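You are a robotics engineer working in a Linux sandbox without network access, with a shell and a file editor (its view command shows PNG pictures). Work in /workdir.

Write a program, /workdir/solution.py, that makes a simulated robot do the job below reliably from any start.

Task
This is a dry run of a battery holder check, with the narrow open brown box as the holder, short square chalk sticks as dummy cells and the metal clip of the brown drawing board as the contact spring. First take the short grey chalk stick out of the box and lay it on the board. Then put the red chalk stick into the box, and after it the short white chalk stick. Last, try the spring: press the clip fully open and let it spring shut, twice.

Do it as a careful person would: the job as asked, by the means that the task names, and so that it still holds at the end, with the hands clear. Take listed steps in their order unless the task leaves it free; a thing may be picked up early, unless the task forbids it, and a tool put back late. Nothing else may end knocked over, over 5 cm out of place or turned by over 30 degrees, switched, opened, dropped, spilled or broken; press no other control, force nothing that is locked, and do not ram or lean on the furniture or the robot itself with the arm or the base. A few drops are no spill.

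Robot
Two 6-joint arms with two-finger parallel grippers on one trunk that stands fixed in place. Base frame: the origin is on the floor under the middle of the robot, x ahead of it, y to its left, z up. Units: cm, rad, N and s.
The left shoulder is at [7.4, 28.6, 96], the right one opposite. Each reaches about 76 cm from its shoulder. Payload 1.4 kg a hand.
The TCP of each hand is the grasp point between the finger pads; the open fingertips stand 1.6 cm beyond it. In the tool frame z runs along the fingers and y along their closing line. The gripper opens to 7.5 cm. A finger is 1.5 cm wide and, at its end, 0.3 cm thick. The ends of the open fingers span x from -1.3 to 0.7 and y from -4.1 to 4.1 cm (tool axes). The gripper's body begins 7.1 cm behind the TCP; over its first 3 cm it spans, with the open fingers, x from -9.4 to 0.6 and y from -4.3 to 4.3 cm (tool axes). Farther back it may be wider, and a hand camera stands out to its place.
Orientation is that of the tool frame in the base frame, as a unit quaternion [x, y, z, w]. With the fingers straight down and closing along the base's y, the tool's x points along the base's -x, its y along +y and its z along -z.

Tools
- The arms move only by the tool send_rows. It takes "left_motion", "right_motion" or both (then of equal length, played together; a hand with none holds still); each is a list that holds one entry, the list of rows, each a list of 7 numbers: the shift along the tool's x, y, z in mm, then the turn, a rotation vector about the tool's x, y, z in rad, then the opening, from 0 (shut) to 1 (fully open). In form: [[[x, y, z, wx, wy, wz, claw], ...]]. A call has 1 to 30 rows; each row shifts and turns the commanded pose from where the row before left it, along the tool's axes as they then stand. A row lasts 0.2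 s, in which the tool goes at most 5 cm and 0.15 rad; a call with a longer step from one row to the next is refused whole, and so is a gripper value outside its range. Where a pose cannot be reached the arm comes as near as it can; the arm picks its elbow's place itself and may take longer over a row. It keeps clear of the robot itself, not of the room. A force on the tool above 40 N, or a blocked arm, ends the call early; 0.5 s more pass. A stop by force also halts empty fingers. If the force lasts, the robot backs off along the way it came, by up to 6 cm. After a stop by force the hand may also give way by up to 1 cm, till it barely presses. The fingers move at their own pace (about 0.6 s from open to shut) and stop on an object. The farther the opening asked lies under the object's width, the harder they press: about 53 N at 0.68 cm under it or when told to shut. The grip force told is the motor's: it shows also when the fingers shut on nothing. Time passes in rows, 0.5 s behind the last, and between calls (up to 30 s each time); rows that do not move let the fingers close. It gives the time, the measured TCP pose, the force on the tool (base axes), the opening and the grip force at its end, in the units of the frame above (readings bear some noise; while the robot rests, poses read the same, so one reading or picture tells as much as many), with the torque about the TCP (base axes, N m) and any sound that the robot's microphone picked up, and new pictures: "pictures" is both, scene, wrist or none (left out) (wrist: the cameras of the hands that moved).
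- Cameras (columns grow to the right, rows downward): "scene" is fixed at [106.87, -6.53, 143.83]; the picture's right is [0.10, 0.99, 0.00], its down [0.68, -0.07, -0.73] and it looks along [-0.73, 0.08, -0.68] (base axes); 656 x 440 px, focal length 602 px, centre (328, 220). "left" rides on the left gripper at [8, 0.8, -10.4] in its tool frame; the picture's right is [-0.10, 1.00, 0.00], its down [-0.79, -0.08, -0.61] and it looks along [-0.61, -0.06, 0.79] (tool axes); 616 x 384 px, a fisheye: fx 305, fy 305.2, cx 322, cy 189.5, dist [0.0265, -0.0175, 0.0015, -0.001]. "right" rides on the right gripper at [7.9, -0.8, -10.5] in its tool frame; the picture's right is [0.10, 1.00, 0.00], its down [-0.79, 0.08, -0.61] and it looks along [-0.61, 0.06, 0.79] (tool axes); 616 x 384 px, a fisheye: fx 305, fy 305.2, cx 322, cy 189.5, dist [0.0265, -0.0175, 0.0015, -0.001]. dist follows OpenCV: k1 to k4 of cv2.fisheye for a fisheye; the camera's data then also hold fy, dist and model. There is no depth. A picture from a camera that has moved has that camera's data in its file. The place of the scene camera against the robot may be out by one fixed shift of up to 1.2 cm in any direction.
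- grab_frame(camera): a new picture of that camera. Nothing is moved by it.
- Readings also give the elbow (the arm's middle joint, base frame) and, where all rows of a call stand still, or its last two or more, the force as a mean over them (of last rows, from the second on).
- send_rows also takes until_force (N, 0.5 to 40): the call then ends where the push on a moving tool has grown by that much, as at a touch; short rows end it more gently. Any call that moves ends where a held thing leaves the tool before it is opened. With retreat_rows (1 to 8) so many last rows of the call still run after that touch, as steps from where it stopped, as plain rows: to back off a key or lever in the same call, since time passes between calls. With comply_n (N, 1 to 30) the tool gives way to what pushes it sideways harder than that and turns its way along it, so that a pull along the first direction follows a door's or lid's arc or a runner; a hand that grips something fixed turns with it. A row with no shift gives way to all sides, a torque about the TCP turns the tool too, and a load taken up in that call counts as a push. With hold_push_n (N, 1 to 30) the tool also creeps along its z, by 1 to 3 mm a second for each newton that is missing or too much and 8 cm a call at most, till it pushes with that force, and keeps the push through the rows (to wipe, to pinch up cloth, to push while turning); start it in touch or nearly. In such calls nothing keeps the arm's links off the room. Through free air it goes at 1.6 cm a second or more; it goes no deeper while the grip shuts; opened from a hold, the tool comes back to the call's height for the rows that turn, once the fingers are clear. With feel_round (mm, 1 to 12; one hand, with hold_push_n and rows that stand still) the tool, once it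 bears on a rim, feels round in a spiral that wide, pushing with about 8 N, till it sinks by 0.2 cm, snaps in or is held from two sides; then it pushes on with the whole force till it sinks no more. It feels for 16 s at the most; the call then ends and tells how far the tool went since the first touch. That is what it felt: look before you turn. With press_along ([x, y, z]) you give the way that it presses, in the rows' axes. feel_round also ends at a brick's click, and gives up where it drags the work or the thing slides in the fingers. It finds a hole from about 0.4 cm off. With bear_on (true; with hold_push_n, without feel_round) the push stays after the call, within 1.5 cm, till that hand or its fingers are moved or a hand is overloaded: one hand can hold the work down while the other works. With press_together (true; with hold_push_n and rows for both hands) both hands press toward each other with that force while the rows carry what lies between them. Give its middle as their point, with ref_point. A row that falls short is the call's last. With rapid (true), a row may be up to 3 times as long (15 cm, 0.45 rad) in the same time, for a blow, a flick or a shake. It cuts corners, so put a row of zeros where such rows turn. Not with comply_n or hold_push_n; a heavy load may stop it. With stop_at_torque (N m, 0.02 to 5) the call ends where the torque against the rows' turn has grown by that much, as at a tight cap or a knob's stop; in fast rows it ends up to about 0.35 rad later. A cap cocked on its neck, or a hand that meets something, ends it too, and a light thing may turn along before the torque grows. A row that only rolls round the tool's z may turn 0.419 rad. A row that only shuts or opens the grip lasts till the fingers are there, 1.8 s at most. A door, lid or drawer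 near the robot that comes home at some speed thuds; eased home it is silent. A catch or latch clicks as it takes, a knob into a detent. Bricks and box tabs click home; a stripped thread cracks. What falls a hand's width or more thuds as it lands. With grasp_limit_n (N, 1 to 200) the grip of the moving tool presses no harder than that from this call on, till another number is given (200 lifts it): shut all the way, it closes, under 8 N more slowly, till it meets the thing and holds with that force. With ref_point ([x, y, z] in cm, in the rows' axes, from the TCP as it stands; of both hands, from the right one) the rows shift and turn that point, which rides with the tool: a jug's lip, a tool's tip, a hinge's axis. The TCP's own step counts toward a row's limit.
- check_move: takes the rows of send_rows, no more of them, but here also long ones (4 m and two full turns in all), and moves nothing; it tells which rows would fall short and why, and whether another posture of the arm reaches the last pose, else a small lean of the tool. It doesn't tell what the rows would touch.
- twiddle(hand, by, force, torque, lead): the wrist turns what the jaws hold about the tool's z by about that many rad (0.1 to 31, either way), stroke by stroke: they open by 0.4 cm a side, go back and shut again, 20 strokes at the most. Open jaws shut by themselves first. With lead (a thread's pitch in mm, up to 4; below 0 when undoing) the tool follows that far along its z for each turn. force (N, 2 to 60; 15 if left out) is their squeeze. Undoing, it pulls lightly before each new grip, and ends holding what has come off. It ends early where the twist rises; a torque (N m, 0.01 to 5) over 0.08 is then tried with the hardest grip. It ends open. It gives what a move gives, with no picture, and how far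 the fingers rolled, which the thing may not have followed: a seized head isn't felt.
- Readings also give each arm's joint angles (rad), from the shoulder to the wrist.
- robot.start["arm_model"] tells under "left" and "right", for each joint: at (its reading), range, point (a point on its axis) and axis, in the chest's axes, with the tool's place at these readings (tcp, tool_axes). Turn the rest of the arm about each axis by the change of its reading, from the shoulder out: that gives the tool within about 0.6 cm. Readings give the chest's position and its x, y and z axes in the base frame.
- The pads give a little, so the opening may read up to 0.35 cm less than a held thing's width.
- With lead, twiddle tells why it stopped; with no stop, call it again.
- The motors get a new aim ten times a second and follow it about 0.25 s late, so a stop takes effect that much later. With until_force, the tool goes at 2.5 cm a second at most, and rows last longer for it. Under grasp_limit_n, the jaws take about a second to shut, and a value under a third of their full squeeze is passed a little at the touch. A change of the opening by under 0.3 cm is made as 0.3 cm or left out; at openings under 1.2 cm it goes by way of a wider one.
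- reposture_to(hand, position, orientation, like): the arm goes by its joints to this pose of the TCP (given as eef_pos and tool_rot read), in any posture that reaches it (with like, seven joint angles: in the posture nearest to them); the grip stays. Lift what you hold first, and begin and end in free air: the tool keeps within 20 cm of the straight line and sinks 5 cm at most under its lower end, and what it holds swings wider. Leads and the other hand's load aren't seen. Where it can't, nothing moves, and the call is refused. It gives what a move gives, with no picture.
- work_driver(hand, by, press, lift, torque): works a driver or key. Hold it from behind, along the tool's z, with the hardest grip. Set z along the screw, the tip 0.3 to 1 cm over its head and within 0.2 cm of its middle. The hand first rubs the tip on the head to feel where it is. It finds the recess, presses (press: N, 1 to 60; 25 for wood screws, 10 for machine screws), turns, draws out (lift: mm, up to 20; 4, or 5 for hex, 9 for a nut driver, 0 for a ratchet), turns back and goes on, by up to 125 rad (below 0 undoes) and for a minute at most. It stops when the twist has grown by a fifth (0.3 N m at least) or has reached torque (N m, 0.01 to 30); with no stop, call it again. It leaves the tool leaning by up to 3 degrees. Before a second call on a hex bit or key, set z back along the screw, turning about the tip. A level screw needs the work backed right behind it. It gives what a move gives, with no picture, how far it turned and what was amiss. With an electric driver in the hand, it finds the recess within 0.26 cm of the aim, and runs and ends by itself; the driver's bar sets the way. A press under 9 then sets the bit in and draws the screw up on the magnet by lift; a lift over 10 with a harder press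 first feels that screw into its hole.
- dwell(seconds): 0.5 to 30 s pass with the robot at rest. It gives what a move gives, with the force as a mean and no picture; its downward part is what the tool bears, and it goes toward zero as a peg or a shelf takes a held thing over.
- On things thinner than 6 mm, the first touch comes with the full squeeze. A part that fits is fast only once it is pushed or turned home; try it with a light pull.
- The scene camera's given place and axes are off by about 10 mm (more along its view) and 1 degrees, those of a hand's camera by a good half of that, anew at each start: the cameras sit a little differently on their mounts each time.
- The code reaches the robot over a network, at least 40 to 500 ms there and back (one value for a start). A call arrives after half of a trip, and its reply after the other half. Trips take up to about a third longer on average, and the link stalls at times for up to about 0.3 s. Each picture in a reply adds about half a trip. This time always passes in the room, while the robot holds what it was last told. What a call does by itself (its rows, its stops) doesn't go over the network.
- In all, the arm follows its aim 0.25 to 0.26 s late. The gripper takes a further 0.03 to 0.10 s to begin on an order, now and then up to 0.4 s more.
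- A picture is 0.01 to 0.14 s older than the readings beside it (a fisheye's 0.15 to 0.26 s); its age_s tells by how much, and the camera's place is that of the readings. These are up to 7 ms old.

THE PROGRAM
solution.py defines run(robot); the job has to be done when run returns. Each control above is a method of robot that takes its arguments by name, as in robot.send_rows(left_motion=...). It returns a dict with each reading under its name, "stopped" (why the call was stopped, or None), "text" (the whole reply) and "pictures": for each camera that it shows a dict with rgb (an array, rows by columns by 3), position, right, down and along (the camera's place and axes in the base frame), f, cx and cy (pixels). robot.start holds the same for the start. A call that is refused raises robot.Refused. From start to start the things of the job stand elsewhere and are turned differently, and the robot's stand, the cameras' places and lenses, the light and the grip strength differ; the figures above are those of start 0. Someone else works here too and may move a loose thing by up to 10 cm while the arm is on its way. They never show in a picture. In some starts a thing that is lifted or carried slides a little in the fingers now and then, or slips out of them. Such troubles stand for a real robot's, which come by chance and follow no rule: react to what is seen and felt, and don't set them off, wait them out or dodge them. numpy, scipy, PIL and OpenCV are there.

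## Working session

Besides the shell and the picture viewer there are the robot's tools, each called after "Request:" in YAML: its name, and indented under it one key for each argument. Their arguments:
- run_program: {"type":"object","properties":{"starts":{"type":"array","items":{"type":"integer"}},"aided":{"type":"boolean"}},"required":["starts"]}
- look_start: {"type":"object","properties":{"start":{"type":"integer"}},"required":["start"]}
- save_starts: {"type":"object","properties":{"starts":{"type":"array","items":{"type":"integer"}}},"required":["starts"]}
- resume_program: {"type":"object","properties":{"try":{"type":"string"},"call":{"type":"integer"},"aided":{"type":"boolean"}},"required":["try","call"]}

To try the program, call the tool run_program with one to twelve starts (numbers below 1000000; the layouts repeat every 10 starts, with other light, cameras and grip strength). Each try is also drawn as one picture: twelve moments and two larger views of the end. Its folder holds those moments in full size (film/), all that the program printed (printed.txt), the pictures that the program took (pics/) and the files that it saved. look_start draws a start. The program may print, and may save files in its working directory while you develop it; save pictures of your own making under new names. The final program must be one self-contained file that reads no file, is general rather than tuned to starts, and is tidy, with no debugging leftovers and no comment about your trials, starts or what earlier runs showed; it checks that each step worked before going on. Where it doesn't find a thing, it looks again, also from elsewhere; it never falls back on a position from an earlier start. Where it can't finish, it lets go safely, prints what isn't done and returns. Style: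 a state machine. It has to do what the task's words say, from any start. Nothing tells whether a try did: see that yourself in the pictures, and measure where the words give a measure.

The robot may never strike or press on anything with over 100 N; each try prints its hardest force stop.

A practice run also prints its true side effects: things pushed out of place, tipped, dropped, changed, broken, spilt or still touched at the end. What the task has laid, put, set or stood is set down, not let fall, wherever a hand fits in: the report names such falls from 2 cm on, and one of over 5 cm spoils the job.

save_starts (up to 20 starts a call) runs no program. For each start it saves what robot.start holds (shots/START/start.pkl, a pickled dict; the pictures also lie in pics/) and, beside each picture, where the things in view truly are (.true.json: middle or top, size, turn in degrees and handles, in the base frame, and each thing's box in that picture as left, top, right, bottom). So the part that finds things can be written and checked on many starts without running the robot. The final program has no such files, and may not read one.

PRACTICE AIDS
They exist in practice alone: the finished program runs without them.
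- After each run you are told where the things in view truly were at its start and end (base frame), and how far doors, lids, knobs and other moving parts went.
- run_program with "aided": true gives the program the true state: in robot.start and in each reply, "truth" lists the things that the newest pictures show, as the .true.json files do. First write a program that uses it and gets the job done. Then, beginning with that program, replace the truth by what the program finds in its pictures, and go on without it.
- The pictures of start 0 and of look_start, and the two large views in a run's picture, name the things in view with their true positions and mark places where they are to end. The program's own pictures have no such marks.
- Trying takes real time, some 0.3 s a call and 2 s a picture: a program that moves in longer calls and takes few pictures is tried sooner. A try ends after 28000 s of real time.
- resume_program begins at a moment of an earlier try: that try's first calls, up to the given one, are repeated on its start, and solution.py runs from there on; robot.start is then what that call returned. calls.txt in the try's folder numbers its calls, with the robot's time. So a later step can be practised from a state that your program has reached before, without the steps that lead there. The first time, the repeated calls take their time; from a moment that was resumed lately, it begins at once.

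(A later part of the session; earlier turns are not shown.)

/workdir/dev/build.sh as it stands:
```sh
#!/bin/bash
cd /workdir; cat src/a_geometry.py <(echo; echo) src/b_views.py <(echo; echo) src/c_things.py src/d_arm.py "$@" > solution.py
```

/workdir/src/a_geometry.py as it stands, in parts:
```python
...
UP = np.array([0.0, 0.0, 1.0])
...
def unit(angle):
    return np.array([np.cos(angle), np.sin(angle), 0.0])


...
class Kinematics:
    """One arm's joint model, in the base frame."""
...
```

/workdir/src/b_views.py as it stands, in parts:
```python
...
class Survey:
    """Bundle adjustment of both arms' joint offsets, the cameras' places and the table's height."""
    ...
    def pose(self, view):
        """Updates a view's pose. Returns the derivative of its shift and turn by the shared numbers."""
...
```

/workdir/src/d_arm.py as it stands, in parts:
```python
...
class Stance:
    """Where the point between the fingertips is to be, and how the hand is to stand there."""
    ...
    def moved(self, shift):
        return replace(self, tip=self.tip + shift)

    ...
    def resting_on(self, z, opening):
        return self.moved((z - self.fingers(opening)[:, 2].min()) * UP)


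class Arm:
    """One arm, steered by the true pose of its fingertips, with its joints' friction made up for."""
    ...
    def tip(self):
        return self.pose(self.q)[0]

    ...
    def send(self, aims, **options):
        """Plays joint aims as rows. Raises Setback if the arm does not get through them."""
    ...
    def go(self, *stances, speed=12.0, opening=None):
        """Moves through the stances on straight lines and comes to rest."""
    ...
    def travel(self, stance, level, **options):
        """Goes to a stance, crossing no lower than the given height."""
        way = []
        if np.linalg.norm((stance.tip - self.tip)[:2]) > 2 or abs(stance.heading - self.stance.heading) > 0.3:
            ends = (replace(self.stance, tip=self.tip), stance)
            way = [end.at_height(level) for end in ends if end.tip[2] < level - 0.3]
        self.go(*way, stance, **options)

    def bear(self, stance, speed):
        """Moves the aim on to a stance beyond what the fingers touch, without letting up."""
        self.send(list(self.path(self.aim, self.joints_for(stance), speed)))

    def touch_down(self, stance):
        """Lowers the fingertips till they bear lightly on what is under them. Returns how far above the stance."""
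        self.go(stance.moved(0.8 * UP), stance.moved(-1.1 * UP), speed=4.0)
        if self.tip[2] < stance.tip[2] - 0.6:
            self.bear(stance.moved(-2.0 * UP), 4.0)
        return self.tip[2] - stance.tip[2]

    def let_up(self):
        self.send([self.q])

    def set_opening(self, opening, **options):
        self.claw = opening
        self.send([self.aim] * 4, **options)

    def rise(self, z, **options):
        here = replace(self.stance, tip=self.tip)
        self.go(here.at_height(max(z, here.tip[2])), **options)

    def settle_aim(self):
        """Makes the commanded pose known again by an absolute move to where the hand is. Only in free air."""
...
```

Request:
resume_program:
  try: "runs/012_start0"
  call: 34

```text
start 0: the program ran to its end; ended at 78 s after 1 calls; force stops 0; side effects: pastel sanguine broken; picture: runs/014_start0/film.png
truly, at the start (base frame, cm): grey pastel stick middle [63.0, -19.0, 76.5], turned 0.0 degrees; drawing board top [49.8, 16.4, 76.4], turned -176.0 degrees; sanguine pastel stick middle [43.8, -15.2, 76.3], turned -47.0 degrees; willow box top [63.0, -19.0, 76.1], turned -90.0 degrees; white pastel stick middle [52.5, -20.3, 76.3], turned 3.0 degrees; drawing board clip middle [50.9, 1.0, 77.4], turned to -0.0 degrees (shut 0.0, open 32.0); drawing board middle [49.9, 15.2, 76.9], turned -176.0 degrees; willow charcoal box middle [63.0, -19.0, 76.9], turned -90.0 degrees
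truly, at the end (base frame, cm): grey pastel stick middle [48.3, 10.0, 76.7], turned 44.0 degrees; drawing board top [49.8, 16.4, 76.4], turned -176.0 degrees; sanguine pastel stick middle [824.9, -515.2, -5999.7], turned -46.0 degrees; willow box top [62.8, -19.0, 76.1], turned -90.0 degrees; white pastel stick middle [52.5, -20.3, 76.3], turned 3.0 degrees; drawing board clip middle [50.9, 1.0, 77.4], turned to -0.0 degrees (shut 0.0, open 32.0); willow charcoal box middle [62.8, -19.0, 76.9], turned -90.0 degrees; drawing board middle [49.9, 15.2, 76.9], turned -176.0 degrees; soft charcoal pencil middle [76.7, -32.5, 76.3], turned -170.0 degrees; medium charcoal pencil middle [84.2, -18.6, 76.4], turned 107.0 degrees; medium charcoal pencil middle [80.0, -33.6, 76.3], turned -168.0 degrees; pot sketch middle [85.2, -15.1, 76.0], its own corners [[70.9, -3.9, 76.0], [69.9, -24.9, 76.0], [99.6, -26.2, 76.0], [100.5, -5.3, 76.0]], 100% lying open; paper blending stump middle [83.6, -27.9, 76.6], turned 17.0 degrees; soft charcoal pencil middle [85.6, -29.9, 76.3], turned -163.0 degrees
truly, parts that move: drawing board clip turns from 0 (shut) to 32 (open) degrees: -0 at the start, -0 to -0 on the way, -0 at the end
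BROKE 0 stopped in row 2 (right hand): the held thing left the tool; the commanded pose is now the measured one
1 (array([0.4]), array([1])) [0. 0. 0. 0. 0.] [43.71, -15.38, 77.62] [0.9, 1.0, 0.0]
```

```bash
cd /workdir; cat > solution.py <<'EOF'
import numpy as np
def run(robot):
    sgn=1
    for last in (0.53,0.5,0.47,0.44,0.41,0.38,0.35,0.3,0.25,0.2):
        out=[]
        for i in range(14):
            rows=[[0,0,0,0,0,0,(last+0.31*k)/7.5] for k in (4,3,2,1,1,0,0)]
            r=robot.send_rows(right_motion=[rows],grasp_limit_n=200)
            out.append((r['right_gripper_width'],r['right_grasp_force']))
            if 'crash' in r['text']: print('BROKE',last,i,r['stopped'],out); return
            t=robot.send_rows(right_motion=[[[0,0,0,0,0,0,0.38]]*2+[[0,7*sgn,0,0,0,0.1*sgn,0.38]]+[[0,0,0,0,0,0,0.38]]]); sgn=-sgn
            if t['stopped']: print(i,t['stopped'])
        a=np.array(out); print(last,np.unique(a[:,0],return_counts=True),np.percentile(a[:,1],[0,10,50,90,100]),r['right_eef_pos'],r['right_force'],r['time_s'])
EOF
```

```text
(no output)
```

Request:
resume_program:
  try: "runs/012_start0"
  call: 34

```text
start 0: the program ran to its end; ended at 87 s after 5 calls; force stops 0; side effects: pastel sanguine broken; picture: runs/015_start0/film.png
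truly, at the start (base frame, cm): grey pastel stick middle [63.0, -19.0, 76.5], turned 0.0 degrees; drawing board top [49.8, 16.4, 76.4], turned -176.0 degrees; sanguine pastel stick middle [43.8, -15.2, 76.3], turned -47.0 degrees; willow box top [63.0, -19.0, 76.1], turned -90.0 degrees; white pastel stick middle [52.5, -20.3, 76.3], turned 3.0 degrees; drawing board clip middle [50.9, 1.0, 77.4], turned to -0.0 degrees (shut 0.0, open 32.0); drawing board middle [49.9, 15.2, 76.9], turned -176.0 degrees; willow charcoal box middle [63.0, -19.0, 76.9], turned -90.0 degrees
truly, at the end (base frame, cm): grey pastel stick middle [48.3, 10.0, 76.7], turned 44.0 degrees; drawing board top [49.8, 16.4, 76.4], turned -176.0 degrees; sanguine pastel stick middle [824.9, -515.2, -5999.7], turned -46.0 degrees; willow box top [62.8, -19.0, 76.1], turned -90.0 degrees; white pastel stick middle [52.5, -20.3, 76.3], turned 3.0 degrees; drawing board clip middle [50.9, 1.0, 77.4], turned to -0.0 degrees (shut 0.0, open 32.0); willow charcoal box middle [62.8, -19.0, 76.9], turned -90.0 degrees; drawing board middle [49.9, 15.2, 76.9], turned -176.0 degrees; soft charcoal pencil middle [76.7, -32.5, 76.3], turned -170.0 degrees; medium charcoal pencil middle [84.2, -18.6, 76.4], turned 107.0 degrees; medium charcoal pencil middle [80.0, -33.6, 76.3], turned -168.0 degrees; pot sketch middle [85.2, -15.1, 76.0], its own corners [[70.9, -3.9, 76.0], [69.9, -24.9, 76.0], [99.6, -26.2, 76.0], [100.5, -5.3, 76.0]], 100% lying open; paper blending stump middle [83.6, -27.9, 76.6], turned 17.0 degrees; soft charcoal pencil middle [85.6, -29.9, 76.3], turned -163.0 degrees; medium charcoal pencil middle [85.0, -31.7, 76.3], turned -168.0 degrees
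truly, parts that move: drawing board clip turns from 0 (shut) to 32 (open) degrees: -0 at the start, -0 to -0 on the way, -0 at the end
BROKE 0.53 2 None [(0.65, 5.7), (0.61, 8.7), (0.61, 0.0)]
```

```bash
cd /workdir; cat > solution.py <<'EOF'
import numpy as np
def run(robot):
    r=robot.send_rows(right_motion=[[[0,0,-20,0,0,0,0.38]]*2])
    r=robot.check_move(right_motion=[[[0,0,0,0,0,0,0]]]); print(list(r.keys()), r['text'][:300])
    r=robot.grab_frame(camera='scene'); print(list(r.keys()))
    for lim in (200,18,9,7,4,2,1):
      for a,b in ((1,0),(0.38,0),(0.38,0.06)):
        t=robot.send_rows(right_motion=[[[0,0,0,0,0,0,a]]*4],grasp_limit_n=lim)
        r=robot.send_rows(right_motion=[[[0,0,0.5,0,0,0,b]]],grasp_limit_n=lim)
        out=[(round(r['time_s']-t['time_s'],2),r['right_gripper_width'],r['right_grasp_force'])]
        for i in range(3):
            r=robot.send_rows(left_motion=[[[0,0,0.1*(-1)**i,0,0,0,1]]])
            out.append((round(r['time_s']-t['time_s'],2),r['right_gripper_width'],r['right_grasp_force']))
        print(lim,t['right_gripper_width'],b*7.5,out)
EOF
```

```text
(no output)
```

Request:
resume_program:
  try: "runs/012_start0"
  call: 34

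```text
start 0: the program ran to its end; ended at 248 s after 108 calls; force stops 0; side effects: none; picture: runs/016_start0/film.png
truly, at the start (base frame, cm): grey pastel stick middle [63.0, -19.0, 76.5], turned 0.0 degrees; drawing board top [49.8, 16.4, 76.4], turned -176.0 degrees; sanguine pastel stick middle [43.8, -15.2, 76.3], turned -47.0 degrees; willow box top [63.0, -19.0, 76.1], turned -90.0 degrees; white pastel stick middle [52.5, -20.3, 76.3], turned 3.0 degrees; drawing board clip middle [50.9, 1.0, 77.4], turned to -0.0 degrees (shut 0.0, open 32.0); drawing board middle [49.9, 15.2, 76.9], turned -176.0 degrees; willow charcoal box middle [63.0, -19.0, 76.9], turned -90.0 degrees
truly, at the end (base frame, cm): grey pastel stick middle [48.3, 10.0, 76.7], turned 44.0 degrees; drawing board top [49.8, 16.4, 76.4], turned -176.0 degrees; sanguine pastel stick middle [43.8, -15.2, 76.3], turned -47.0 degrees; willow box top [62.8, -19.0, 76.1], turned -90.0 degrees; white pastel stick middle [52.5, -20.3, 76.3], turned 3.0 degrees; drawing board clip middle [50.9, 1.0, 77.4], turned to -0.0 degrees (shut 0.0, open 32.0); willow charcoal box middle [62.8, -19.0, 76.9], turned -90.0 degrees; drawing board middle [49.9, 15.2, 76.9], turned -176.0 degrees; soft charcoal pencil middle [76.7, -32.5, 76.3], turned -170.0 degrees; medium charcoal pencil middle [84.2, -18.6, 76.4], turned 107.0 degrees; medium charcoal pencil middle [80.0, -33.6, 76.3], turned -168.0 degrees; pot sketch middle [85.2, -15.1, 76.0], its own corners [[70.9, -3.9, 76.0], [69.9, -24.9, 76.0], [99.6, -26.2, 76.0], [100.5, -5.3, 76.0]], 100% lying open; paper blending stump middle [83.6, -27.9, 76.6], turned 17.0 degrees
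truly, parts that move: drawing board clip turns from 0 (shut) to 32 (open) degrees: -0 at the start, -0 to -0 on the way, -0 at the end
['stopped', 'text', 'every row is in reach', 'pictures'] every row is in reach
['stopped', 'text', 'taken', 'pictures']
200 7.49 0.0 [(1.4, 0.0, 36.7), (2.4, 0.0, 36.6), (3.4, 0.0, 36.2), (4.4, 0.0, 36.7)]
200 2.81 0.0 [(1.2, 0.0, 40.6), (2.2, 0.0, 40.7), (3.2, 0.0, 41.4), (4.2, 0.0, 40.8)]
200 2.81 0.44999999999999996 [(1.2, 0.4, 0.1), (2.3, 0.4, 0.2), (3.3, 0.4, 0.0), (4.4, 0.4, 0.1)]
18 7.49 0.0 [(5.6, 0.0, 0.1), (6.6, 0.0, 0.0), (7.6, 0.0, 0.0), (8.6, 0.0, 0.2)]
18 2.81 0.0 [(2.3, 0.0, 30.6), (3.3, 0.0, 30.3), (4.3, 0.0, 30.7), (5.3, 0.0, 31.1)]
18 2.81 0.44999999999999996 [(2.2, 0.4, 0.1), (3.2, 0.4, 0.0), (4.2, 0.4, 0.0), (5.2, 0.4, 0.0)]
9 7.49 0.0 [(5.4, 0.0, 41.3), (6.4, 0.0, 40.8), (7.4, 0.0, 41.2), (8.5, 0.0, 40.5)]
9 2.81 0.0 [(2.4, 0.0, 0.0), (3.5, 0.0, 0.1), (4.6, 0.0, 0.0), (5.6, 0.0, 0.1)]
9 2.81 0.44999999999999996 [(2.7, 0.4, 0.1), (3.7, 0.4, 0.1), (4.7, 0.4, 0.0), (5.8, 0.4, 0.1)]
7 7.49 0.0 [(5.4, 0.0, 0.0), (6.4, 0.0, 0.0), (7.4, 0.0, 0.1), (8.4, 0.0, 0.1)]
7 2.81 0.0 [(2.5, 0.04, 0.1), (3.5, 0.04, 0.1), (4.5, 0.04, 0.1), (5.5, 0.04, 0.0)]
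7 2.84 0.44999999999999996 [(3.0, 0.36, 0.0), (4.1, 0.36, 0.0), (5.1, 0.36, 0.1), (6.1, 0.36, 0.0)]
4 7.45 0.0 [(5.7, 0.0, 18.9), (6.7, 0.0, 18.4), (7.7, 0.0, 18.6), (8.7, 0.0, 18.8)]
4 2.81 0.0 [(2.4, 0.0, 0.1), (3.5, 0.0, 0.2), (4.5, 0.0, 0.1), (5.5, 0.0, 0.1)]
4 2.81 0.44999999999999996 [(2.7, 0.4, 0.0), (3.8, 0.4, 0.0), (4.8, 0.4, 0.1), (5.8, 0.4, 0.1)]
2 7.49 0.0 [(5.6, 0.0, 0.1), (6.6, 0.0, 0.1), (7.7, 0.0, 0.0), (8.7, 0.0, 0.1)]
2 2.81 0.0 [(2.4, 0.0, 0.1), (3.4, 0.0, 0.1), (4.5, 0.0, 0.0), (5.5, 0.0, 0.1)]
2 2.81 0.44999999999999996 [(2.7, 0.4, 0.1), (3.8, 0.4, 0.0), (4.8, 0.4, 0.0), (5.8, 0.4, 0.1)]
1 7.45 0.0 [(5.7, 0.0, 18.1), (6.7, 0.0, 17.3), (7.7, 0.0, 17.8), (8.8, 0.0, 17.6)]
1 2.81 0.0 [(2.4, 0.0, 0.1), (3.4, 0.0, 0.1), (4.4, 0.0, 0.0), (5.4, 0.0, 0.1)]
1 2.81 0.44999999999999996 [(2.4, 0.4, 0.2), (3.4, 0.4, 0.1), (4.4, 0.4, 0.0), (5.4, 0.4, 0.1)]
```

```bash
cd /workdir; cat > solution.py <<'EOF'
import numpy as np
def run(robot):
    r=robot.send_rows(right_motion=[[[0,0,-20,0,0,0,0.38]]*2],grasp_limit_n=200)
    def seq(name,calls,**kw):
        global T
        t=robot.send_rows(right_motion=[[[0,0,0,0,0,0,0.38]]*2],**kw); out=[]
        for c in calls:
            r=robot.send_rows(right_motion=[[[0,0,0,0,0,0,o/7.5] for o in (c if isinstance(c,tuple) else (c,))]])
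            out.append((c,round(r['time_s']-t['time_s'],1),r['right_gripper_width'],r['right_grasp_force'])); t=r
        print(name,out)
    for lim in (200,7):
        for k in range(3): seq('a',[(1.77,1.46,1.15,0.84,0.84,0.53,0.53),0.53,0.53],grasp_limit_n=lim)
        for k in range(2): seq('b',[1.5,1.2,0.9,0.85,0.8,0.75,0.7,0.65,0.6,0.55,0.5,0.45,0.4],grasp_limit_n=lim)
        for k in range(2): seq('c',[0.9,0.55,0.9,0.55,0.9,0.5,0.9,0.5,0.7,0.35],grasp_limit_n=lim)
    print(r['text'])
EOF
```

```text
(no output)
```

Request:
resume_program:
  try: "runs/012_start0"
  call: 34

```text
start 0: the program ran to its end; ended at 243 s after 125 calls; force stops 0; side effects: none; picture: runs/017_start0/film.png
truly, at the start (base frame, cm): grey pastel stick middle [63.0, -19.0, 76.5], turned 0.0 degrees; drawing board top [49.8, 16.4, 76.4], turned -176.0 degrees; sanguine pastel stick middle [43.8, -15.2, 76.3], turned -47.0 degrees; willow box top [63.0, -19.0, 76.1], turned -90.0 degrees; white pastel stick middle [52.5, -20.3, 76.3], turned 3.0 degrees; drawing board clip middle [50.9, 1.0, 77.4], turned to -0.0 degrees (shut 0.0, open 32.0); drawing board middle [49.9, 15.2, 76.9], turned -176.0 degrees; willow charcoal box middle [63.0, -19.0, 76.9], turned -90.0 degrees
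truly, at the end (base frame, cm): grey pastel stick middle [48.3, 10.0, 76.7], turned 44.0 degrees; drawing board top [49.8, 16.4, 76.4], turned -176.0 degrees; sanguine pastel stick middle [43.8, -15.2, 76.3], turned -47.0 degrees; willow box top [62.8, -19.0, 76.1], turned -90.0 degrees; white pastel stick middle [52.5, -20.3, 76.3], turned 3.0 degrees; drawing board clip middle [50.9, 1.0, 77.4], turned to -0.0 degrees (shut 0.0, open 32.0); willow charcoal box middle [62.8, -19.0, 76.9], turned -90.0 degrees; drawing board middle [49.9, 15.2, 76.9], turned -176.0 degrees; soft charcoal pencil middle [76.7, -32.5, 76.3], turned -170.0 degrees; medium charcoal pencil middle [84.2, -18.6, 76.4], turned 107.0 degrees; medium charcoal pencil middle [80.0, -33.6, 76.3], turned -168.0 degrees; pot sketch middle [85.2, -15.1, 76.0], its own corners [[70.9, -3.9, 76.0], [69.9, -24.9, 76.0], [99.6, -26.2, 76.0], [100.5, -5.3, 76.0]], 100% lying open; paper blending stump middle [83.6, -27.9, 76.6], turned 17.0 degrees
truly, parts that move: drawing board clip turns from 0 (shut) to 32 (open) degrees: -0 at the start, -0 to -0 on the way, -0 at the end
0.5, 1.5, 0.5, 0.1), (0.7, 1.5, 0.61, 0.1), (0.35, 1.6, 0.43, 0.0)]
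c [(0.9, 1.5, 0.86, 0.1), (0.55, 1.4, 0.5, 0.0), (0.9, 1.3, 0.97, 0.0), (0.55, 1.2, 0.58, 0.1), (0.9, 1.0, 0.94, 0.0), (0.5, 1.4, 0.43, 0.0), (0.9, 1.2, 0.9, 0.1), (0.5, 1.6, 0.58, 0.1), (0.7, 1.0, 0.58, 0.1), (0.35, 1.6, 0.32, 0.1)]
a [((1.77, 1.46, 1.15, 0.84, 0.84, 0.53, 0.53), 2.8, 0.47, 0.0), (0.53, 1.0, 0.47, 0.0), (0.53, 1.0, 0.47, 0.1)]
a [((1.77, 1.46, 1.15, 0.84, 0.84, 0.53, 0.53), 2.9, 0.58, 0.0), (0.53, 1.0, 0.58, 0.0), (0.53, 1.0, 0.58, 0.1)]
a [((1.77, 1.46, 1.15, 0.84, 0.84, 0.53, 0.53), 3.3, 0.5, 0.2), (0.53, 1.1, 0.5, 0.0), (0.53, 1.0, 0.5, 0.1)]
b [(1.5, 1.6, 1.51, 0.1), (1.2, 1.5, 1.22, 0.1), (0.9, 1.5, 0.83, 0.1), (0.85, 1.3, 0.83, 0.1), (0.8, 1.0, 0.83, 0.0), (0.75, 1.0, 0.83, 0.1), (0.7, 1.0, 0.83, 0.1), (0.65, 1.1, 0.83, 0.0), (0.6, 1.5, 0.58, 0.0), (0.55, 1.1, 0.58, 0.0), (0.5, 1.0, 0.58, 0.0), (0.45, 1.0, 0.58, 0.1), (0.4, 1.0, 0.58, 0.1)]
b [(1.5, 1.6, 1.58, 0.2), (1.2, 1.1, 1.15, 0.0), (0.9, 1.5, 0.72, 0.0), (0.85, 1.0, 0.72, 0.0), (0.8, 1.0, 0.72, 0.1), (0.75, 1.0, 0.72, 0.2), (0.7, 1.1, 0.72, 0.1), (0.65, 1.0, 0.72, 0.0), (0.6, 1.1, 0.72, 0.1), (0.55, 1.5, 0.58, 0.1), (0.5, 1.1, 0.58, 0.1), (0.45, 1.0, 0.58, 0.1), (0.4, 1.5, 0.4, 0.1)]
c [(0.9, 2.0, 0.79, 0.1), (0.55, 1.5, 0.61, 0.1), (0.9, 1.5, 0.79, 0.1), (0.55, 1.5, 0.58, 0.1), (0.9, 1.1, 0.97, 0.1), (0.5, 1.7, 0.43, 0.1), (0.9, 1.0, 0.83, 0.0), (0.5, 1.5, 0.43, 0.1), (0.7, 1.0, 0.65, 0.0), (0.35, 1.5, 0.25, 0.1)]
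c [(0.9, 2.0, 0.94, 0.0), (0.55, 1.5, 0.47, 0.1), (0.9, 1.3, 0.94, 0.0), (0.55, 1.5, 0.54, 0.1), (0.9, 1.5, 0.86, 0.0), (0.5, 1.5, 0.43, 0.0), (0.9, 1.2, 0.86, 0.1), (0.5, 1.6, 0.54, 0.1), (0.7, 1.5, 0.68, 0.0), (0.35, 1.5, 0.4, 0.0)]
time_s: 75.8
left_eef_pos: [25.06, 40.02, 98.65]
left_tool_rot: [0.0, 1.0, 0.001, 0.002]
left_force: [0.2, -0.7, 1.1]
left_wrist_torque: [0.0, -0.06, 0.01]
left_gripper_width: 7.49
left_grasp_force: 0.1
left_joint angles: [-0.403, -0.07, 0.0, 1.866, 1.34, 1.571, -0.403]
left_elbow: [6.2, 30.1, 122.27]
right_eef_pos: [43.39, -15.48, 80.82]
right_tool_rot: [0.404, 0.915, -0.008, -0.008]
right_force: [0.2, 0.4, -1.8]
right_wrist_torque: [0.01, -0.01, -0.01]
right_gripper_width: 2.88
right_grasp_force: 0.1
right_joint angles: [0.274, 0.733, 0.0, 1.522, 0.909, 1.573, 1.107]
right_elbow: [24.91, -24.7, 115.59]
right joints allow a turn about the tool's z of: [0.873, -3.316]
chest position: [0.02, -0.03, 96.01]
chest axes: [[1.0, 0.0, 0.0], [0.0, 1.0, 0.0], [0.0, 0.0, 1.0]]
```

```bash
cd /workdir; head -8 runs/017_start0/printed.txt | cut -c1-420; cat > solution.py <<'EOF'
import numpy as np
def run(robot):
    rng=np.random.default_rng(1); sgn=1; out=[]
    for i in range(150):
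        o=rng.uniform(1.3,2.4)/7.5
        t=robot.send_rows(right_motion=[[[0,0,0,0,0,0,o]]+[[0,5*sgn,0,0,0,0.08*sgn,o]]+[[0,0,0,0,0,0,o]]],grasp_limit_n=3); sgn=-sgn
        if t['stopped'] or 'crash' in t['text']: print(i,'in opening',t['stopped'])
        r=robot.send_rows(right_motion=[[[0,0,0,0,0,0,0]]],grasp_limit_n=3)
        out.append((t['right_gripper_width'],round(r['time_s']-t['time_s'],1),r['right_gripper_width'],r['right_grasp_force']))
        if 'crash' in r['text'] or r['right_gripper_width']<0.3: print('BROKE',i,r['stopped']); break
    print(out[-12:])
    a=np.array(out); print(len(a),np.unique(a[:,2],return_counts=True),np.percentile(a[:,3],[0,10,50,90,100]),r['right_eef_pos'],r['right_force'])
EOF
```

```text
a [((1.77, 1.46, 1.15, 0.84, 0.84, 0.53, 0.53), 2.8, 0.54, 0.1), (0.53, 1.0, 0.54, 0.0), (0.53, 1.0, 0.54, 0.0)]
a [((1.77, 1.46, 1.15, 0.84, 0.84, 0.53, 0.53), 2.8, 0.47, 0.1), (0.53, 1.0, 0.47, 0.0), (0.53, 1.0, 0.47, 0.1)]
a [((1.77, 1.46, 1.15, 0.84, 0.84, 0.53, 0.53), 2.4, 0.54, 0.1), (0.53, 1.0, 0.54, 0.1), (0.53, 1.0, 0.54, 0.1)]
b [(1.5, 1.2, 1.55, 0.0), (1.2, 1.5, 1.22, 0.1), (0.9, 1.5, 0.9, 0.1), (0.85, 1.0, 0.9, 0.0), (0.8, 1.0, 0.9, 0.1), (0.75, 1.0, 0.9, 0.1), (0.7, 1.2, 0.72, 0.1), (0.65, 1.0, 0.72, 0.1), (0.6, 1.0, 0.72, 0.0), (0.55, 1.0, 0.72, 0.0), (0.5, 1.5, 0.43, 0.2), (0.45, 1.0, 0.43, 0.0), (0.4, 1.0, 0.43, 0.0)]
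b [(1.5, 1.2, 1.55, 0.1), (1.2, 1.5, 1.22, 0.1), (0.9, 1.5, 0.86, 0.0), (0.85, 1.2, 0.86, 0.1), (0.8, 1.0, 0.86, 0.0), (0.75, 1.0, 0.86, 0.1), (0.7, 1.4, 0.76, 0.1), (0.65, 1.0, 0.76, 0.0), (0.6, 1.0, 0.76, 0.1), (0.55, 1.6, 0.5, 0.0), (0.5, 1.0, 0.5, 0.0), (0.45, 1.0, 0.5, 0.1), (0.4, 1.0, 0.5, 0.0)]
c [(0.9, 1.2, 0.86, 0.0), (0.55, 1.6, 0.5, 0.0), (0.9, 1.3, 0.97, 0.2), (0.55, 1.2, 0.5, 0.1), (0.9, 1.5, 0.83, 0.0), (0.5, 1.5, 0.43, 0.0), (0.9, 1.1, 0.86, 0.0), (0.5, 1.5, 0.5, 0.1), (0.7, 1.5, 0.61, 0.1), (0.35, 1.6, 0.43, 0.0)]
c [(0.9, 1.5, 0.86, 0.1), (0.55, 1.4, 0.5, 0.0), (0.9, 1.3, 0.97, 0.0), (0.55, 1.2, 0.58, 0.1), (0.9, 1.0, 0.94, 0.0), (0.5, 1.4, 0.43, 0.0), (0.9, 1.2, 0.9, 0.1), (0.5, 1.6, 0.58, 0.1), (0.7, 1.0, 0.58, 0.1), (0.35, 1.6, 0.32, 0.1)]
a [((1.77, 1.46, 1.15, 0.84, 0.84, 0.53, 0.53), 2.8, 0.47, 0.0), (0.53, 1.0, 0.47, 0.0), (0.53, 1.0, 0.47, 0.1)]
```

Request:
resume_program:
  try: "runs/012_start0"
  call: 34

```text
start 0: the program ran to its end; ended at 82 s after 4 calls; force stops 0; side effects: pastel sanguine broken; picture: runs/018_start0/film.png
truly, at the start (base frame, cm): grey pastel stick middle [63.0, -19.0, 76.5], turned 0.0 degrees; drawing board top [49.8, 16.4, 76.4], turned -176.0 degrees; sanguine pastel stick middle [43.8, -15.2, 76.3], turned -47.0 degrees; willow box top [63.0, -19.0, 76.1], turned -90.0 degrees; white pastel stick middle [52.5, -20.3, 76.3], turned 3.0 degrees; drawing board clip middle [50.9, 1.0, 77.4], turned to -0.0 degrees (shut 0.0, open 32.0); drawing board middle [49.9, 15.2, 76.9], turned -176.0 degrees; willow charcoal box middle [63.0, -19.0, 76.9], turned -90.0 degrees
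truly, at the end (base frame, cm): grey pastel stick middle [48.3, 10.0, 76.7], turned 44.0 degrees; drawing board top [49.8, 16.4, 76.4], turned -176.0 degrees; sanguine pastel stick middle [824.9, -515.2, -5999.7], turned -46.0 degrees; willow box top [62.8, -19.0, 76.1], turned -90.0 degrees; white pastel stick middle [52.5, -20.3, 76.3], turned 3.0 degrees; drawing board clip middle [50.9, 1.0, 77.4], turned to -0.0 degrees (shut 0.0, open 32.0); willow charcoal box middle [62.8, -19.0, 76.9], turned -90.0 degrees; drawing board middle [49.9, 15.2, 76.9], turned -176.0 degrees; soft charcoal pencil middle [76.7, -32.5, 76.3], turned -170.0 degrees; medium charcoal pencil middle [84.2, -18.6, 76.4], turned 107.0 degrees; medium charcoal pencil middle [80.0, -33.6, 76.3], turned -168.0 degrees; pot sketch middle [85.2, -15.1, 76.0], its own corners [[70.9, -3.9, 76.0], [69.9, -24.9, 76.0], [99.6, -26.2, 76.0], [100.5, -5.3, 76.0]], 100% lying open; paper blending stump middle [83.6, -27.9, 76.6], turned 17.0 degrees; soft charcoal pencil middle [85.6, -29.9, 76.3], turned -163.0 degrees; medium charcoal pencil middle [85.0, -31.7, 76.3], turned -168.0 degrees
truly, parts that move: drawing board clip turns from 0 (shut) to 32 (open) degrees: -0 at the start, -0 to -0 on the way, -0 at the end
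BROKE 1 None
[(1.69, 1.6, 0.65, 3.7), (2.34, 2.2, 0.0, 3.8)]
2 (array([0.  , 0.65]), array([1, 1])) [3.7  3.71 3.75 3.79 3.8 ] [43.73, -15.32, 77.6] [3.0, 1.1, -0.4]
```

```bash
cd /workdir; cat > solution.py <<'EOF'
import numpy as np
def tr(r):
    return [{k:v for k,v in t.items() if k in('centre','yaw','tilt','size')} for t in r.get('truth',[]) if 'sanguine' in t['name']]
def run(robot):
    for sgn in (0,1,-1,1):
        t=robot.send_rows(right_motion=[[[0,0,0,0,0,0,0.38]]+[[0,7*sgn,0,0,0,0.08*sgn,0.38]]+[[0,0,0,0,0,0,0.38]]],grasp_limit_n=3,pictures='wrist')
        print(sgn,tr(t))
        for o in (2.0,1.5,1.1,0.8):
            r=robot.send_rows(right_motion=[[[0,0,0,0,0,0,o/7.5]]],pictures='wrist')
            print('  ',o,r['right_gripper_width'],r['right_grasp_force'],r['right_eef_pos'],tr(r))
EOF
```

```text
(no output)
```

Request:
resume_program:
  try: "runs/012_start0"
  call: 34
  aided: true

```text
start 0: the program ran to its end; ended at 106 s after 20 calls; force stops 0; side effects: none; picture: runs/019_start0/film.png
truly, at the start (base frame, cm): grey pastel stick middle [63.0, -19.0, 76.5], turned 0.0 degrees; drawing board top [49.8, 16.4, 76.4], turned -176.0 degrees; sanguine pastel stick middle [43.8, -15.2, 76.3], turned -47.0 degrees; willow box top [63.0, -19.0, 76.1], turned -90.0 degrees; white pastel stick middle [52.5, -20.3, 76.3], turned 3.0 degrees; drawing board clip middle [50.9, 1.0, 77.4], turned to -0.0 degrees (shut 0.0, open 32.0); drawing board middle [49.9, 15.2, 76.9], turned -176.0 degrees; willow charcoal box middle [63.0, -19.0, 76.9], turned -90.0 degrees
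truly, at the end (base frame, cm): grey pastel stick middle [48.3, 10.0, 76.7], turned 44.0 degrees; drawing board top [49.8, 16.4, 76.4], turned -176.0 degrees; sanguine pastel stick middle [44.2, -15.0, 76.3], turned -51.0 degrees; willow box top [62.8, -19.0, 76.1], turned -90.0 degrees; white pastel stick middle [52.5, -20.3, 76.3], turned 3.0 degrees; drawing board clip middle [50.9, 1.0, 77.4], turned to -0.0 degrees (shut 0.0, open 32.0); willow charcoal box middle [62.8, -19.0, 76.9], turned -90.0 degrees; drawing board middle [49.9, 15.2, 76.9], turned -176.0 degrees; soft charcoal pencil middle [76.7, -32.5, 76.3], turned -170.0 degrees; medium charcoal pencil middle [84.2, -18.6, 76.4], turned 107.0 degrees; medium charcoal pencil middle [80.0, -33.6, 76.3], turned -168.0 degrees; pot sketch middle [85.2, -15.1, 76.0], its own corners [[70.9, -3.9, 76.0], [69.9, -24.9, 76.0], [99.6, -26.2, 76.0], [100.5, -5.3, 76.0]], 100% lying open; paper blending stump middle [83.6, -27.9, 76.6], turned 17.0 degrees; soft charcoal pencil middle [85.6, -29.9, 76.3], turned -163.0 degrees; medium charcoal pencil middle [85.0, -31.7, 76.3], turned -168.0 degrees
truly, parts that move: drawing board clip turns from 0 (shut) to 32 (open) degrees: -0 at the start, -0 to -0 on the way, -0 at the end
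0 [{'centre': [43.8, -15.2, 76.3], 'size': [6.5, 0.6, 0.6], 'yaw': -47.0, 'tilt': 0}]
   2.0 1.98 0.0 [43.73, -15.37, 77.6] [{'centre': [43.8, -15.2, 76.3], 'size': [6.5, 0.6, 0.6], 'yaw': -47.0, 'tilt': 0}]
   1.5 1.37 0.0 [43.73, -15.36, 77.6] [{'centre': [43.8, -15.2, 76.3], 'size': [6.5, 0.6, 0.6], 'yaw': -47.0, 'tilt': 0}]
   1.1 1.08 0.0 [43.73, -15.35, 77.59] [{'centre': [43.8, -15.2, 76.3], 'size': [6.5, 0.6, 0.6], 'yaw': -47.0, 'tilt': 0}]
   0.8 0.83 0.0 [43.74, -15.35, 77.6] [{'centre': [43.7, -15.3, 76.3], 'size': [6.5, 0.6, 0.6], 'yaw': -47.0, 'tilt': 0}]
1 [{'centre': [43.7, -15.3, 76.3], 'size': [6.5, 0.6, 0.6], 'yaw': -47.0, 'tilt': 0}]
   2.0 1.94 0.1 [44.35, -14.85, 77.7] [{'centre': [43.8, -15.2, 76.3], 'size': [6.5, 0.6, 0.6], 'yaw': -48.0, 'tilt': 0}]
   1.5 1.37 0.1 [44.33, -14.87, 77.7] [{'centre': [44.0, -15.1, 76.3], 'size': [6.5, 0.6, 0.6], 'yaw': -50.0, 'tilt': 0}]
   1.1 1.37 0.0 [44.32, -14.94, 77.7] [{'centre': [44.2, -14.9, 76.3], 'size': [6.5, 0.6, 0.6], 'yaw': -51.0, 'tilt': 0}]
   0.8 0.65 0.1 [44.31, -14.91, 77.69] [{'centre': [44.2, -14.9, 76.3], 'size': [6.5, 0.6, 0.6], 'yaw': -51.0, 'tilt': 0}]
-1 [{'centre': [44.2, -14.9, 76.3], 'size': [6.5, 0.6, 0.6], 'yaw': -51.0, 'tilt': 0}]
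   2.0 1.94 0.1 [43.83, -15.25, 77.6] [{'centre': [44.2, -14.9, 76.3], 'size': [6.5, 0.6, 0.6], 'yaw': -51.0, 'tilt': 0}]
   1.5 1.55 0.0 [43.8, -15.28, 77.6] [{'centre': [44.1, -15.0, 76.3], 'size': [6.5, 0.6, 0.6], 'yaw': -49.0, 'tilt': 0}]
   1.1 0.94 0.0 [43.76, -15.29, 77.62] [{'centre': [43.9, -15.2, 76.3], 'size': [6.5, 0.6, 0.6], 'yaw': -47.0, 'tilt': 0}]
   0.8 0.79 0.1 [43.74, -15.31, 77.61] [{'centre': [43.7, -15.4, 76.3], 'size': [6.5, 0.6, 0.6], 'yaw': -46.0, 'tilt': 0}]
1 [{'centre': [43.7, -15.4, 76.3], 'size': [6.5, 0.6, 0.6], 'yaw': -46.0, 'tilt': 0}]
   2.0 2.02 0.1 [44.19, -14.94, 77.72] [{'centre': [43.7, -15.4, 76.3], 'size': [6.5, 0.6, 0.6], 'yaw': -46.0, 'tilt': 0}]
   1.5 1.4 0.0 [44.17, -14.92, 77.72] [{'centre': [43.9, -15.2, 76.3], 'size': [6.5, 0.6, 0.6], 'yaw': -49.0, 'tilt': 0}]
   1.1 1.12 0.1 [44.23, -14.9, 77.69] [{'centre': [44.0, -15.1, 76.3], 'size': [6.5, 0.6, 0.6], 'yaw': -50.0, 'tilt': 0}]
   0.8 0.86 0.0 [44.23, -14.9, 77.7] [{'centre': [44.2, -15.0, 76.3], 'size': [6.5, 0.6, 0.6], 'yaw': -51.0, 'tilt': 0}]
```

```bash
cd /workdir; cat > solution.py <<'EOF'
import numpy as np
def run(robot):
    rng=np.random.default_rng(1); sgn=1
    for ask in (0.68,0.64,0.6,0.56,0.52,0.48,0.44):
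      out=[]
      for i in range(30):
        o=1.2/7.5
        t=robot.send_rows(right_motion=[[[0,0,0,0,0,0,o]]+([[0,4*sgn,0,0,0,0.06*sgn,o]] if i%3==0 else [])],grasp_limit_n=200)
        if i%3==0: sgn=-sgn
        if t['stopped'] or 'crash' in t['text']: print(i,'in opening',t['stopped'])
        r=robot.send_rows(right_motion=[[[0,0,0,0,0,0,ask/7.5]]])
        out.append((r['right_gripper_width'],r['right_grasp_force']))
        if 'crash' in r['text']: print('BROKE',ask,i,r['stopped'],out); return
      a=np.array(out); print(ask,np.sort(a[:,0])[::-3],np.sort(a[:,1])[::-1][:14])
EOF
```

```text
(no output)
```

Request:
resume_program:
  try: "runs/012_start0"
  call: 34

```text
start 0: the program ran to its end; ended at 286 s after 172 calls; force stops 0; side effects: pastel sanguine broken; picture: runs/020_start0/film.png
truly, at the start (base frame, cm): grey pastel stick middle [63.0, -19.0, 76.5], turned 0.0 degrees; drawing board top [49.8, 16.4, 76.4], turned -176.0 degrees; sanguine pastel stick middle [43.8, -15.2, 76.3], turned -47.0 degrees; willow box top [63.0, -19.0, 76.1], turned -90.0 degrees; white pastel stick middle [52.5, -20.3, 76.3], turned 3.0 degrees; drawing board clip middle [50.9, 1.0, 77.4], turned to -0.0 degrees (shut 0.0, open 32.0); drawing board middle [49.9, 15.2, 76.9], turned -176.0 degrees; willow charcoal box middle [63.0, -19.0, 76.9], turned -90.0 degrees
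truly, at the end (base frame, cm): grey pastel stick middle [48.3, 10.0, 76.7], turned 44.0 degrees; drawing board top [49.8, 16.4, 76.4], turned -176.0 degrees; sanguine pastel stick middle [824.9, -515.2, -5999.7], turned -50.0 degrees; willow box top [62.8, -19.0, 76.1], turned -90.0 degrees; white pastel stick middle [52.5, -20.3, 76.3], turned 3.0 degrees; drawing board clip middle [50.9, 1.0, 77.4], turned to -0.0 degrees (shut 0.0, open 32.0); willow charcoal box middle [62.8, -19.0, 76.9], turned -90.0 degrees; drawing board middle [49.9, 15.2, 76.9], turned -176.0 degrees; soft charcoal pencil middle [76.7, -32.5, 76.3], turned -170.0 degrees; medium charcoal pencil middle [84.2, -18.6, 76.4], turned 107.0 degrees; medium charcoal pencil middle [80.0, -33.6, 76.3], turned -168.0 degrees; pot sketch middle [85.2, -15.1, 76.0], its own corners [[70.9, -3.9, 76.0], [69.9, -24.9, 76.0], [99.6, -26.2, 76.0], [100.5, -5.3, 76.0]], 100% lying open; paper blending stump middle [83.6, -27.9, 76.6], turned 17.0 degrees; soft charcoal pencil middle [85.6, -29.9, 76.3], turned -163.0 degrees
truly, parts that move: drawing board clip turns from 0 (shut) to 32 (open) degrees: -0 at the start, -0 to -0 on the way, -0 at the end
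0.68 [0.76 0.76 0.72 0.72 0.68 0.68 0.68 0.65 0.65 0.65] [2.7 2.  1.9 1.8 1.3 1.3 0.7 0.6 0.5 0.5 0.2 0.1 0.1 0.1]
0.64 [0.72 0.72 0.68 0.68 0.68 0.65 0.65 0.65 0.65 0.65] [4.4 4.1 4.1 3.6 2.7 2.4 2.4 2.1 2.  0.7 0.5 0.4 0.1 0.1]
BROKE 0.6 25 None [(0.65, 3.5), (0.68, 0.1), (0.65, 5.5), (0.65, 0.1), (0.61, 6.7), (0.65, 0.3), (0.68, 0.0), (0.65, 2.4), (0.68, 0.0), (0.65, 4.4), (0.68, 0.9), (0.65, 4.9), (0.65, 0.0), (0.65, 5.8), (0.65, 0.1), (0.61, 6.6), (0.65, 0.3), (0.68, 0.0), (0.65, 1.9), (0.68, 0.0), (0.65, 3.9), (0.68, 0.0), (0.65, 4.6), (0.65, 0.1), (0.61, 6.8), (0.61, 0.1)]
```

```bash
cd /workdir; cat > solution.py <<'EOF'
import numpy as np
def tr(r):
    return [t['centre'][:2] for t in r.get('truth',[]) if 'sanguine' in t['name']]
def run(robot):
    o=4.0/7.5
    t=robot.send_rows(right_motion=[[[0,0,0,0,0,0,o]]+[[0,16,0,0,0,0,o]]+[[0,0,0,0,0,0,o]]],grasp_limit_n=200,pictures='wrist')
    print(t['right_eef_pos'],tr(t))
    for k in range(12):
      w=[]
      for i in range(10):
        t=robot.send_rows(right_motion=[[[0,0,0,0,0,0,3.4/7.5]]])
        r=robot.send_rows(right_motion=[[[0,0,0,0,0,0,2.8/7.5]]],**({'pictures':'wrist'} if i==9 else {}))
        w.append(r['right_gripper_width'])
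      print(min(w),max(w),r['right_eef_pos'][:2],tr(r))
EOF
```

```text
(no output)
```

Request:
resume_program:
  try: "runs/012_start0"
  call: 34
  aided: true

```text
start 0: the program ran to its end; ended at 362 s after 241 calls; force stops 0; side effects: none; picture: runs/021_start0/film.png
truly, at the start (base frame, cm): grey pastel stick middle [63.0, -19.0, 76.5], turned 0.0 degrees; drawing board top [49.8, 16.4, 76.4], turned -176.0 degrees; sanguine pastel stick middle [43.8, -15.2, 76.3], turned -47.0 degrees; willow box top [63.0, -19.0, 76.1], turned -90.0 degrees; white pastel stick middle [52.5, -20.3, 76.3], turned 3.0 degrees; drawing board clip middle [50.9, 1.0, 77.4], turned to -0.0 degrees (shut 0.0, open 32.0); drawing board middle [49.9, 15.2, 76.9], turned -176.0 degrees; willow charcoal box middle [63.0, -19.0, 76.9], turned -90.0 degrees
truly, at the end (base frame, cm): grey pastel stick middle [48.3, 10.0, 76.7], turned 44.0 degrees; drawing board top [49.8, 16.4, 76.4], turned -176.0 degrees; sanguine pastel stick middle [44.1, -14.9, 76.3], turned -46.0 degrees; willow box top [62.8, -19.0, 76.1], turned -90.0 degrees; white pastel stick middle [52.5, -20.3, 76.3], turned 3.0 degrees; drawing board clip middle [50.9, 1.0, 77.4], turned to -0.0 degrees (shut 0.0, open 32.0); willow charcoal box middle [62.8, -19.0, 76.9], turned -90.0 degrees; drawing board middle [49.9, 15.2, 76.9], turned -176.0 degrees; soft charcoal pencil middle [76.7, -32.5, 76.3], turned -170.0 degrees; medium charcoal pencil middle [84.2, -18.6, 76.4], turned 107.0 degrees; pot sketch middle [85.2, -15.1, 76.0], its own corners [[70.9, -3.9, 76.0], [69.9, -24.9, 76.0], [99.6, -26.2, 76.0], [100.5, -5.3, 76.0]], 100% lying open; medium charcoal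 pencil middle [80.0, -33.6, 76.3], turned -168.0 degrees; paper blending stump middle [83.6, -27.9, 76.6], turned 17.0 degrees; soft charcoal pencil middle [85.6, -29.9, 76.3], turned -163.0 degrees; medium charcoal pencil middle [85.0, -31.7, 76.3], turned -168.0 degrees
truly, parts that move: drawing board clip turns from 0 (shut) to 32 (open) degrees: -0 at the start, -0 to -0 on the way, -0 at the end
[44.98, -14.48, 77.77] [[43.8, -15.2]]
2.77 2.77 [45.0, -14.48] [[44.1, -14.9]]
2.77 2.77 [45.0, -14.47] [[44.1, -14.9]]
2.77 2.77 [45.0, -14.46] [[44.1, -14.9]]
2.77 2.77 [45.0, -14.46] [[44.1, -14.9]]
2.77 2.77 [45.0, -14.45] [[44.1, -14.9]]
2.77 2.77 [45.01, -14.44] [[44.1, -14.9]]
2.77 2.77 [45.01, -14.43] [[44.1, -14.9]]
2.77 2.77 [45.01, -14.43] [[44.1, -14.9]]
2.77 2.77 [45.01, -14.41] [[44.1, -14.9]]
2.77 2.77 [45.02, -14.4] [[44.1, -14.9]]
2.77 2.77 [45.03, -14.43] [[44.1, -14.9]]
2.77 2.77 [45.01, -14.41] [[44.1, -14.9]]
```

```bash
cd /workdir; cat > solution.py <<'EOF'
import numpy as np, cv2
def col(r):
    p=r['pictures']['right']['rgb'].astype(np.float32)+6
    m=np.clip((np.log(p[...,0]/p[...,1])-0.5)/0.18,0,1)*(p[...,1]<0.5*190)*(p[...,0]>45)
    m=m[150:165,150:500]; return round(150+float((m.sum(0)*np.arange(350)).sum()/max(m.sum(),1)),1), round(float(m.sum()/15),1)
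def run(robot):
    o=7/7.5
    t=robot.send_rows(right_motion=[[[0,0,0,0,0,0,o]]+[[0,28,0,0,0,0,o]]+[[0,0,0,0,0,0,o]]*8],grasp_limit_n=200,pictures='wrist')
    print(t['right_eef_pos'],col(t))
    for tgt,step,lim in ((5.6,0.6,7),(5.2,0.6,7),(4.8,0.32,200),(4.4,0.32,200),(4.0,0.6,200),(3.6,0.6,200),(3.2,2,200),(2.8,2,200),(2.4,1,7),(2.0,1,7),(1.6,1,3),(1.2,1,3),(0.9,0.5,3)):
        t=robot.send_rows(right_motion=[[[0,0,0,0,0,0,(tgt+step)/7.5]]],grasp_limit_n=lim)
        r=robot.send_rows(right_motion=[[[0,0,0,0,0,0,tgt/7.5]]*3],pictures='wrist')
        print(tgt,step,lim,t['right_gripper_width'],r['right_gripper_width'],r['right_eef_pos'],col(r))
EOF
```

```text
(no output)
```

Request:
resume_program:
  try: "runs/012_start0"
  call: 34

```text
start 0: the program ran to its end; ended at 117 s after 27 calls; force stops 0; side effects: none; picture: runs/022_start0/film.png
truly, at the start (base frame, cm): grey pastel stick middle [63.0, -19.0, 76.5], turned 0.0 degrees; drawing board top [49.8, 16.4, 76.4], turned -176.0 degrees; sanguine pastel stick middle [43.8, -15.2, 76.3], turned -47.0 degrees; willow box top [63.0, -19.0, 76.1], turned -90.0 degrees; white pastel stick middle [52.5, -20.3, 76.3], turned 3.0 degrees; drawing board clip middle [50.9, 1.0, 77.4], turned to -0.0 degrees (shut 0.0, open 32.0); drawing board middle [49.9, 15.2, 76.9], turned -176.0 degrees; willow charcoal box middle [63.0, -19.0, 76.9], turned -90.0 degrees
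truly, at the end (base frame, cm): grey pastel stick middle [48.3, 10.0, 76.7], turned 44.0 degrees; drawing board top [49.8, 16.4, 76.4], turned -176.0 degrees; sanguine pastel stick middle [45.6, -13.5, 76.3], turned -46.0 degrees; willow box top [62.8, -19.0, 76.1], turned -90.0 degrees; white pastel stick middle [52.5, -20.3, 76.3], turned 3.0 degrees; drawing board clip middle [50.9, 1.0, 77.4], turned to -0.0 degrees (shut 0.0, open 32.0); willow charcoal box middle [62.8, -19.0, 76.9], turned -90.0 degrees; drawing board middle [49.9, 15.2, 76.9], turned -176.0 degrees; soft charcoal pencil middle [76.7, -32.5, 76.3], turned -170.0 degrees; medium charcoal pencil middle [84.2, -18.6, 76.4], turned 107.0 degrees; pot sketch middle [85.2, -15.1, 76.0], its own corners [[70.9, -3.9, 76.0], [69.9, -24.9, 76.0], [99.6, -26.2, 76.0], [100.5, -5.3, 76.0]], 100% lying open; medium charcoal pencil middle [80.0, -33.6, 76.3], turned -168.0 degrees; paper blending stump middle [83.6, -27.9, 76.6], turned 17.0 degrees; soft charcoal pencil middle [85.6, -29.9, 76.3], turned -163.0 degrees; medium charcoal pencil middle [85.0, -31.7, 76.3], turned -168.0 degrees; soft charcoal pencil middle [84.2, -35.4, 76.3], turned -170.0 degrees
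truly, parts that move: drawing board clip turns from 0 (shut) to 32 (open) degrees: -0 at the start, -0 to -0 on the way, -0 at the end
[45.8, -13.69, 77.85] (269.3, 14.8)
5.6 0.6 7 6.34 5.72 [45.77, -13.56, 77.81] (267.5, 14.5)
5.2 0.6 7 5.72 5.33 [45.76, -13.56, 77.77] (272.9, 14.8)
4.8 0.32 200 5.0 4.72 [45.74, -13.57, 77.78] (278.9, 14.4)
4.4 0.32 200 4.72 4.43 [45.75, -13.56, 77.78] (280.5, 14.3)
4.0 0.6 200 4.43 4.03 [45.79, -13.61, 77.8] (286.8, 14.4)
3.6 0.6 200 4.03 3.64 [45.78, -13.58, 77.8] (290.6, 14.0)
3.2 2 200 5.22 3.2 [45.78, -13.58, 77.8] (295.0, 13.6)
2.8 2 200 4.82 2.81 [45.77, -13.58, 77.8] (298.3, 13.5)
2.4 1 7 3.42 2.52 [45.77, -13.59, 77.79] (301.9, 13.8)
2.0 1 7 3.02 2.02 [45.76, -13.58, 77.79] (308.9, 13.2)
1.6 1 3 2.63 1.66 [45.76, -13.57, 77.79] (311.5, 13.3)
1.2 1 3 2.23 1.22 [45.77, -13.59, 77.79] (316.7, 13.2)
0.9 0.5 3 1.22 0.86 [45.77, -13.6, 77.79] (321.2, 13.9)
```

```bash
cd /workdir; cat > dev/x5.py <<'EOF'


def harness(robot, plans, n=20):
    rng=np.random.default_rng(3)
    K={s:Kinematics(robot.start,s) for s in ('left','right')}
    S=Survey(K); a=Arm(robot,'right',S)
    base=a.tip.copy(); a.stance=Stance(base,np.radians(-46.8)); a.claw=2.8
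    bias=base-[43.8,-15.2,76.0]
    a.rise(81,speed=5); a.settle_aim()
    where={'red':([43.8,-15.2,76.0],-47),'white':([52.5,-20.3,76.0],3),'grey':([48.3,10.0,76.4],44)}
    for name,configs in plans:
        p,yaw=where[name]; p=np.array(p)+bias*[1,1,0]; broke=False
        for pitch,roll,dz,mode in configs:
            st=Stance(p,np.radians(yaw),pitch,roll)
            a.travel(st.moved(3.5*UP),81,opening=3.2)
            a.touch_down(st.resting_on(p[2],3.2))
            z0=a.tip[2]
            if dz>=0: a.let_up()
            if dz>0: a.go(replace(st,tip=a.tip+dz*UP),speed=2)
            if dz<0: a.bear(replace(st,tip=a.tip+dz*UP),2)
            here=replace(st,tip=a.pose(a.aim)[0]); W=[];F=[]
            for i in range(n):
                try:
                    a.claw=rng.uniform(1.3,2.4)
                    a.send([a.aim]); a.bear(replace(here.moved(0.3*(-1)**i*unit(here.heading+np.pi/2)),heading=here.heading+0.04*(-1)**i),4)
                    a.claw=mode[0]; a.send([a.aim],grasp_limit_n=mode[1])
                except Setback: pass
                if 'crash' in a.reply['text']: broke=True; break
                W.append(a.opening); F.append(a.reply['right_grasp_force'])
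            print(name,(pitch,roll,dz,mode),'BROKE at' if broke else 'ok',len(W),'w',np.round(np.percentile(W or [0],[0,50,100]),2),'F',np.round(np.percentile(F or [0],[0,50,100]),1),'z %.2f %.2f'%(z0,a.tip[2]),a.reply['right_force'])
            a.set_opening(3.0); a.rise(80,speed=5); a.settle_aim()
            if broke: break
EOF
cat > dev/x6.py <<'EOF'
def run(robot):
    M=(0,7)
    harness(robot,[('red',[(0.6,0,0,M),(0.3,0,0,M),(0,0,0.25,M),(0,0,0,M)]),('white',[(0,0,-2.0,M),(0,0.2,0,M),(0.45,0,0,M),(0,0,0,M)]),('grey',[(0.5,0,0,M),(0.25,0,0,M),(0,0,0,M)])])
EOF
dev/build.sh dev/x5.py dev/x6.py
```

```text
(no output)
```

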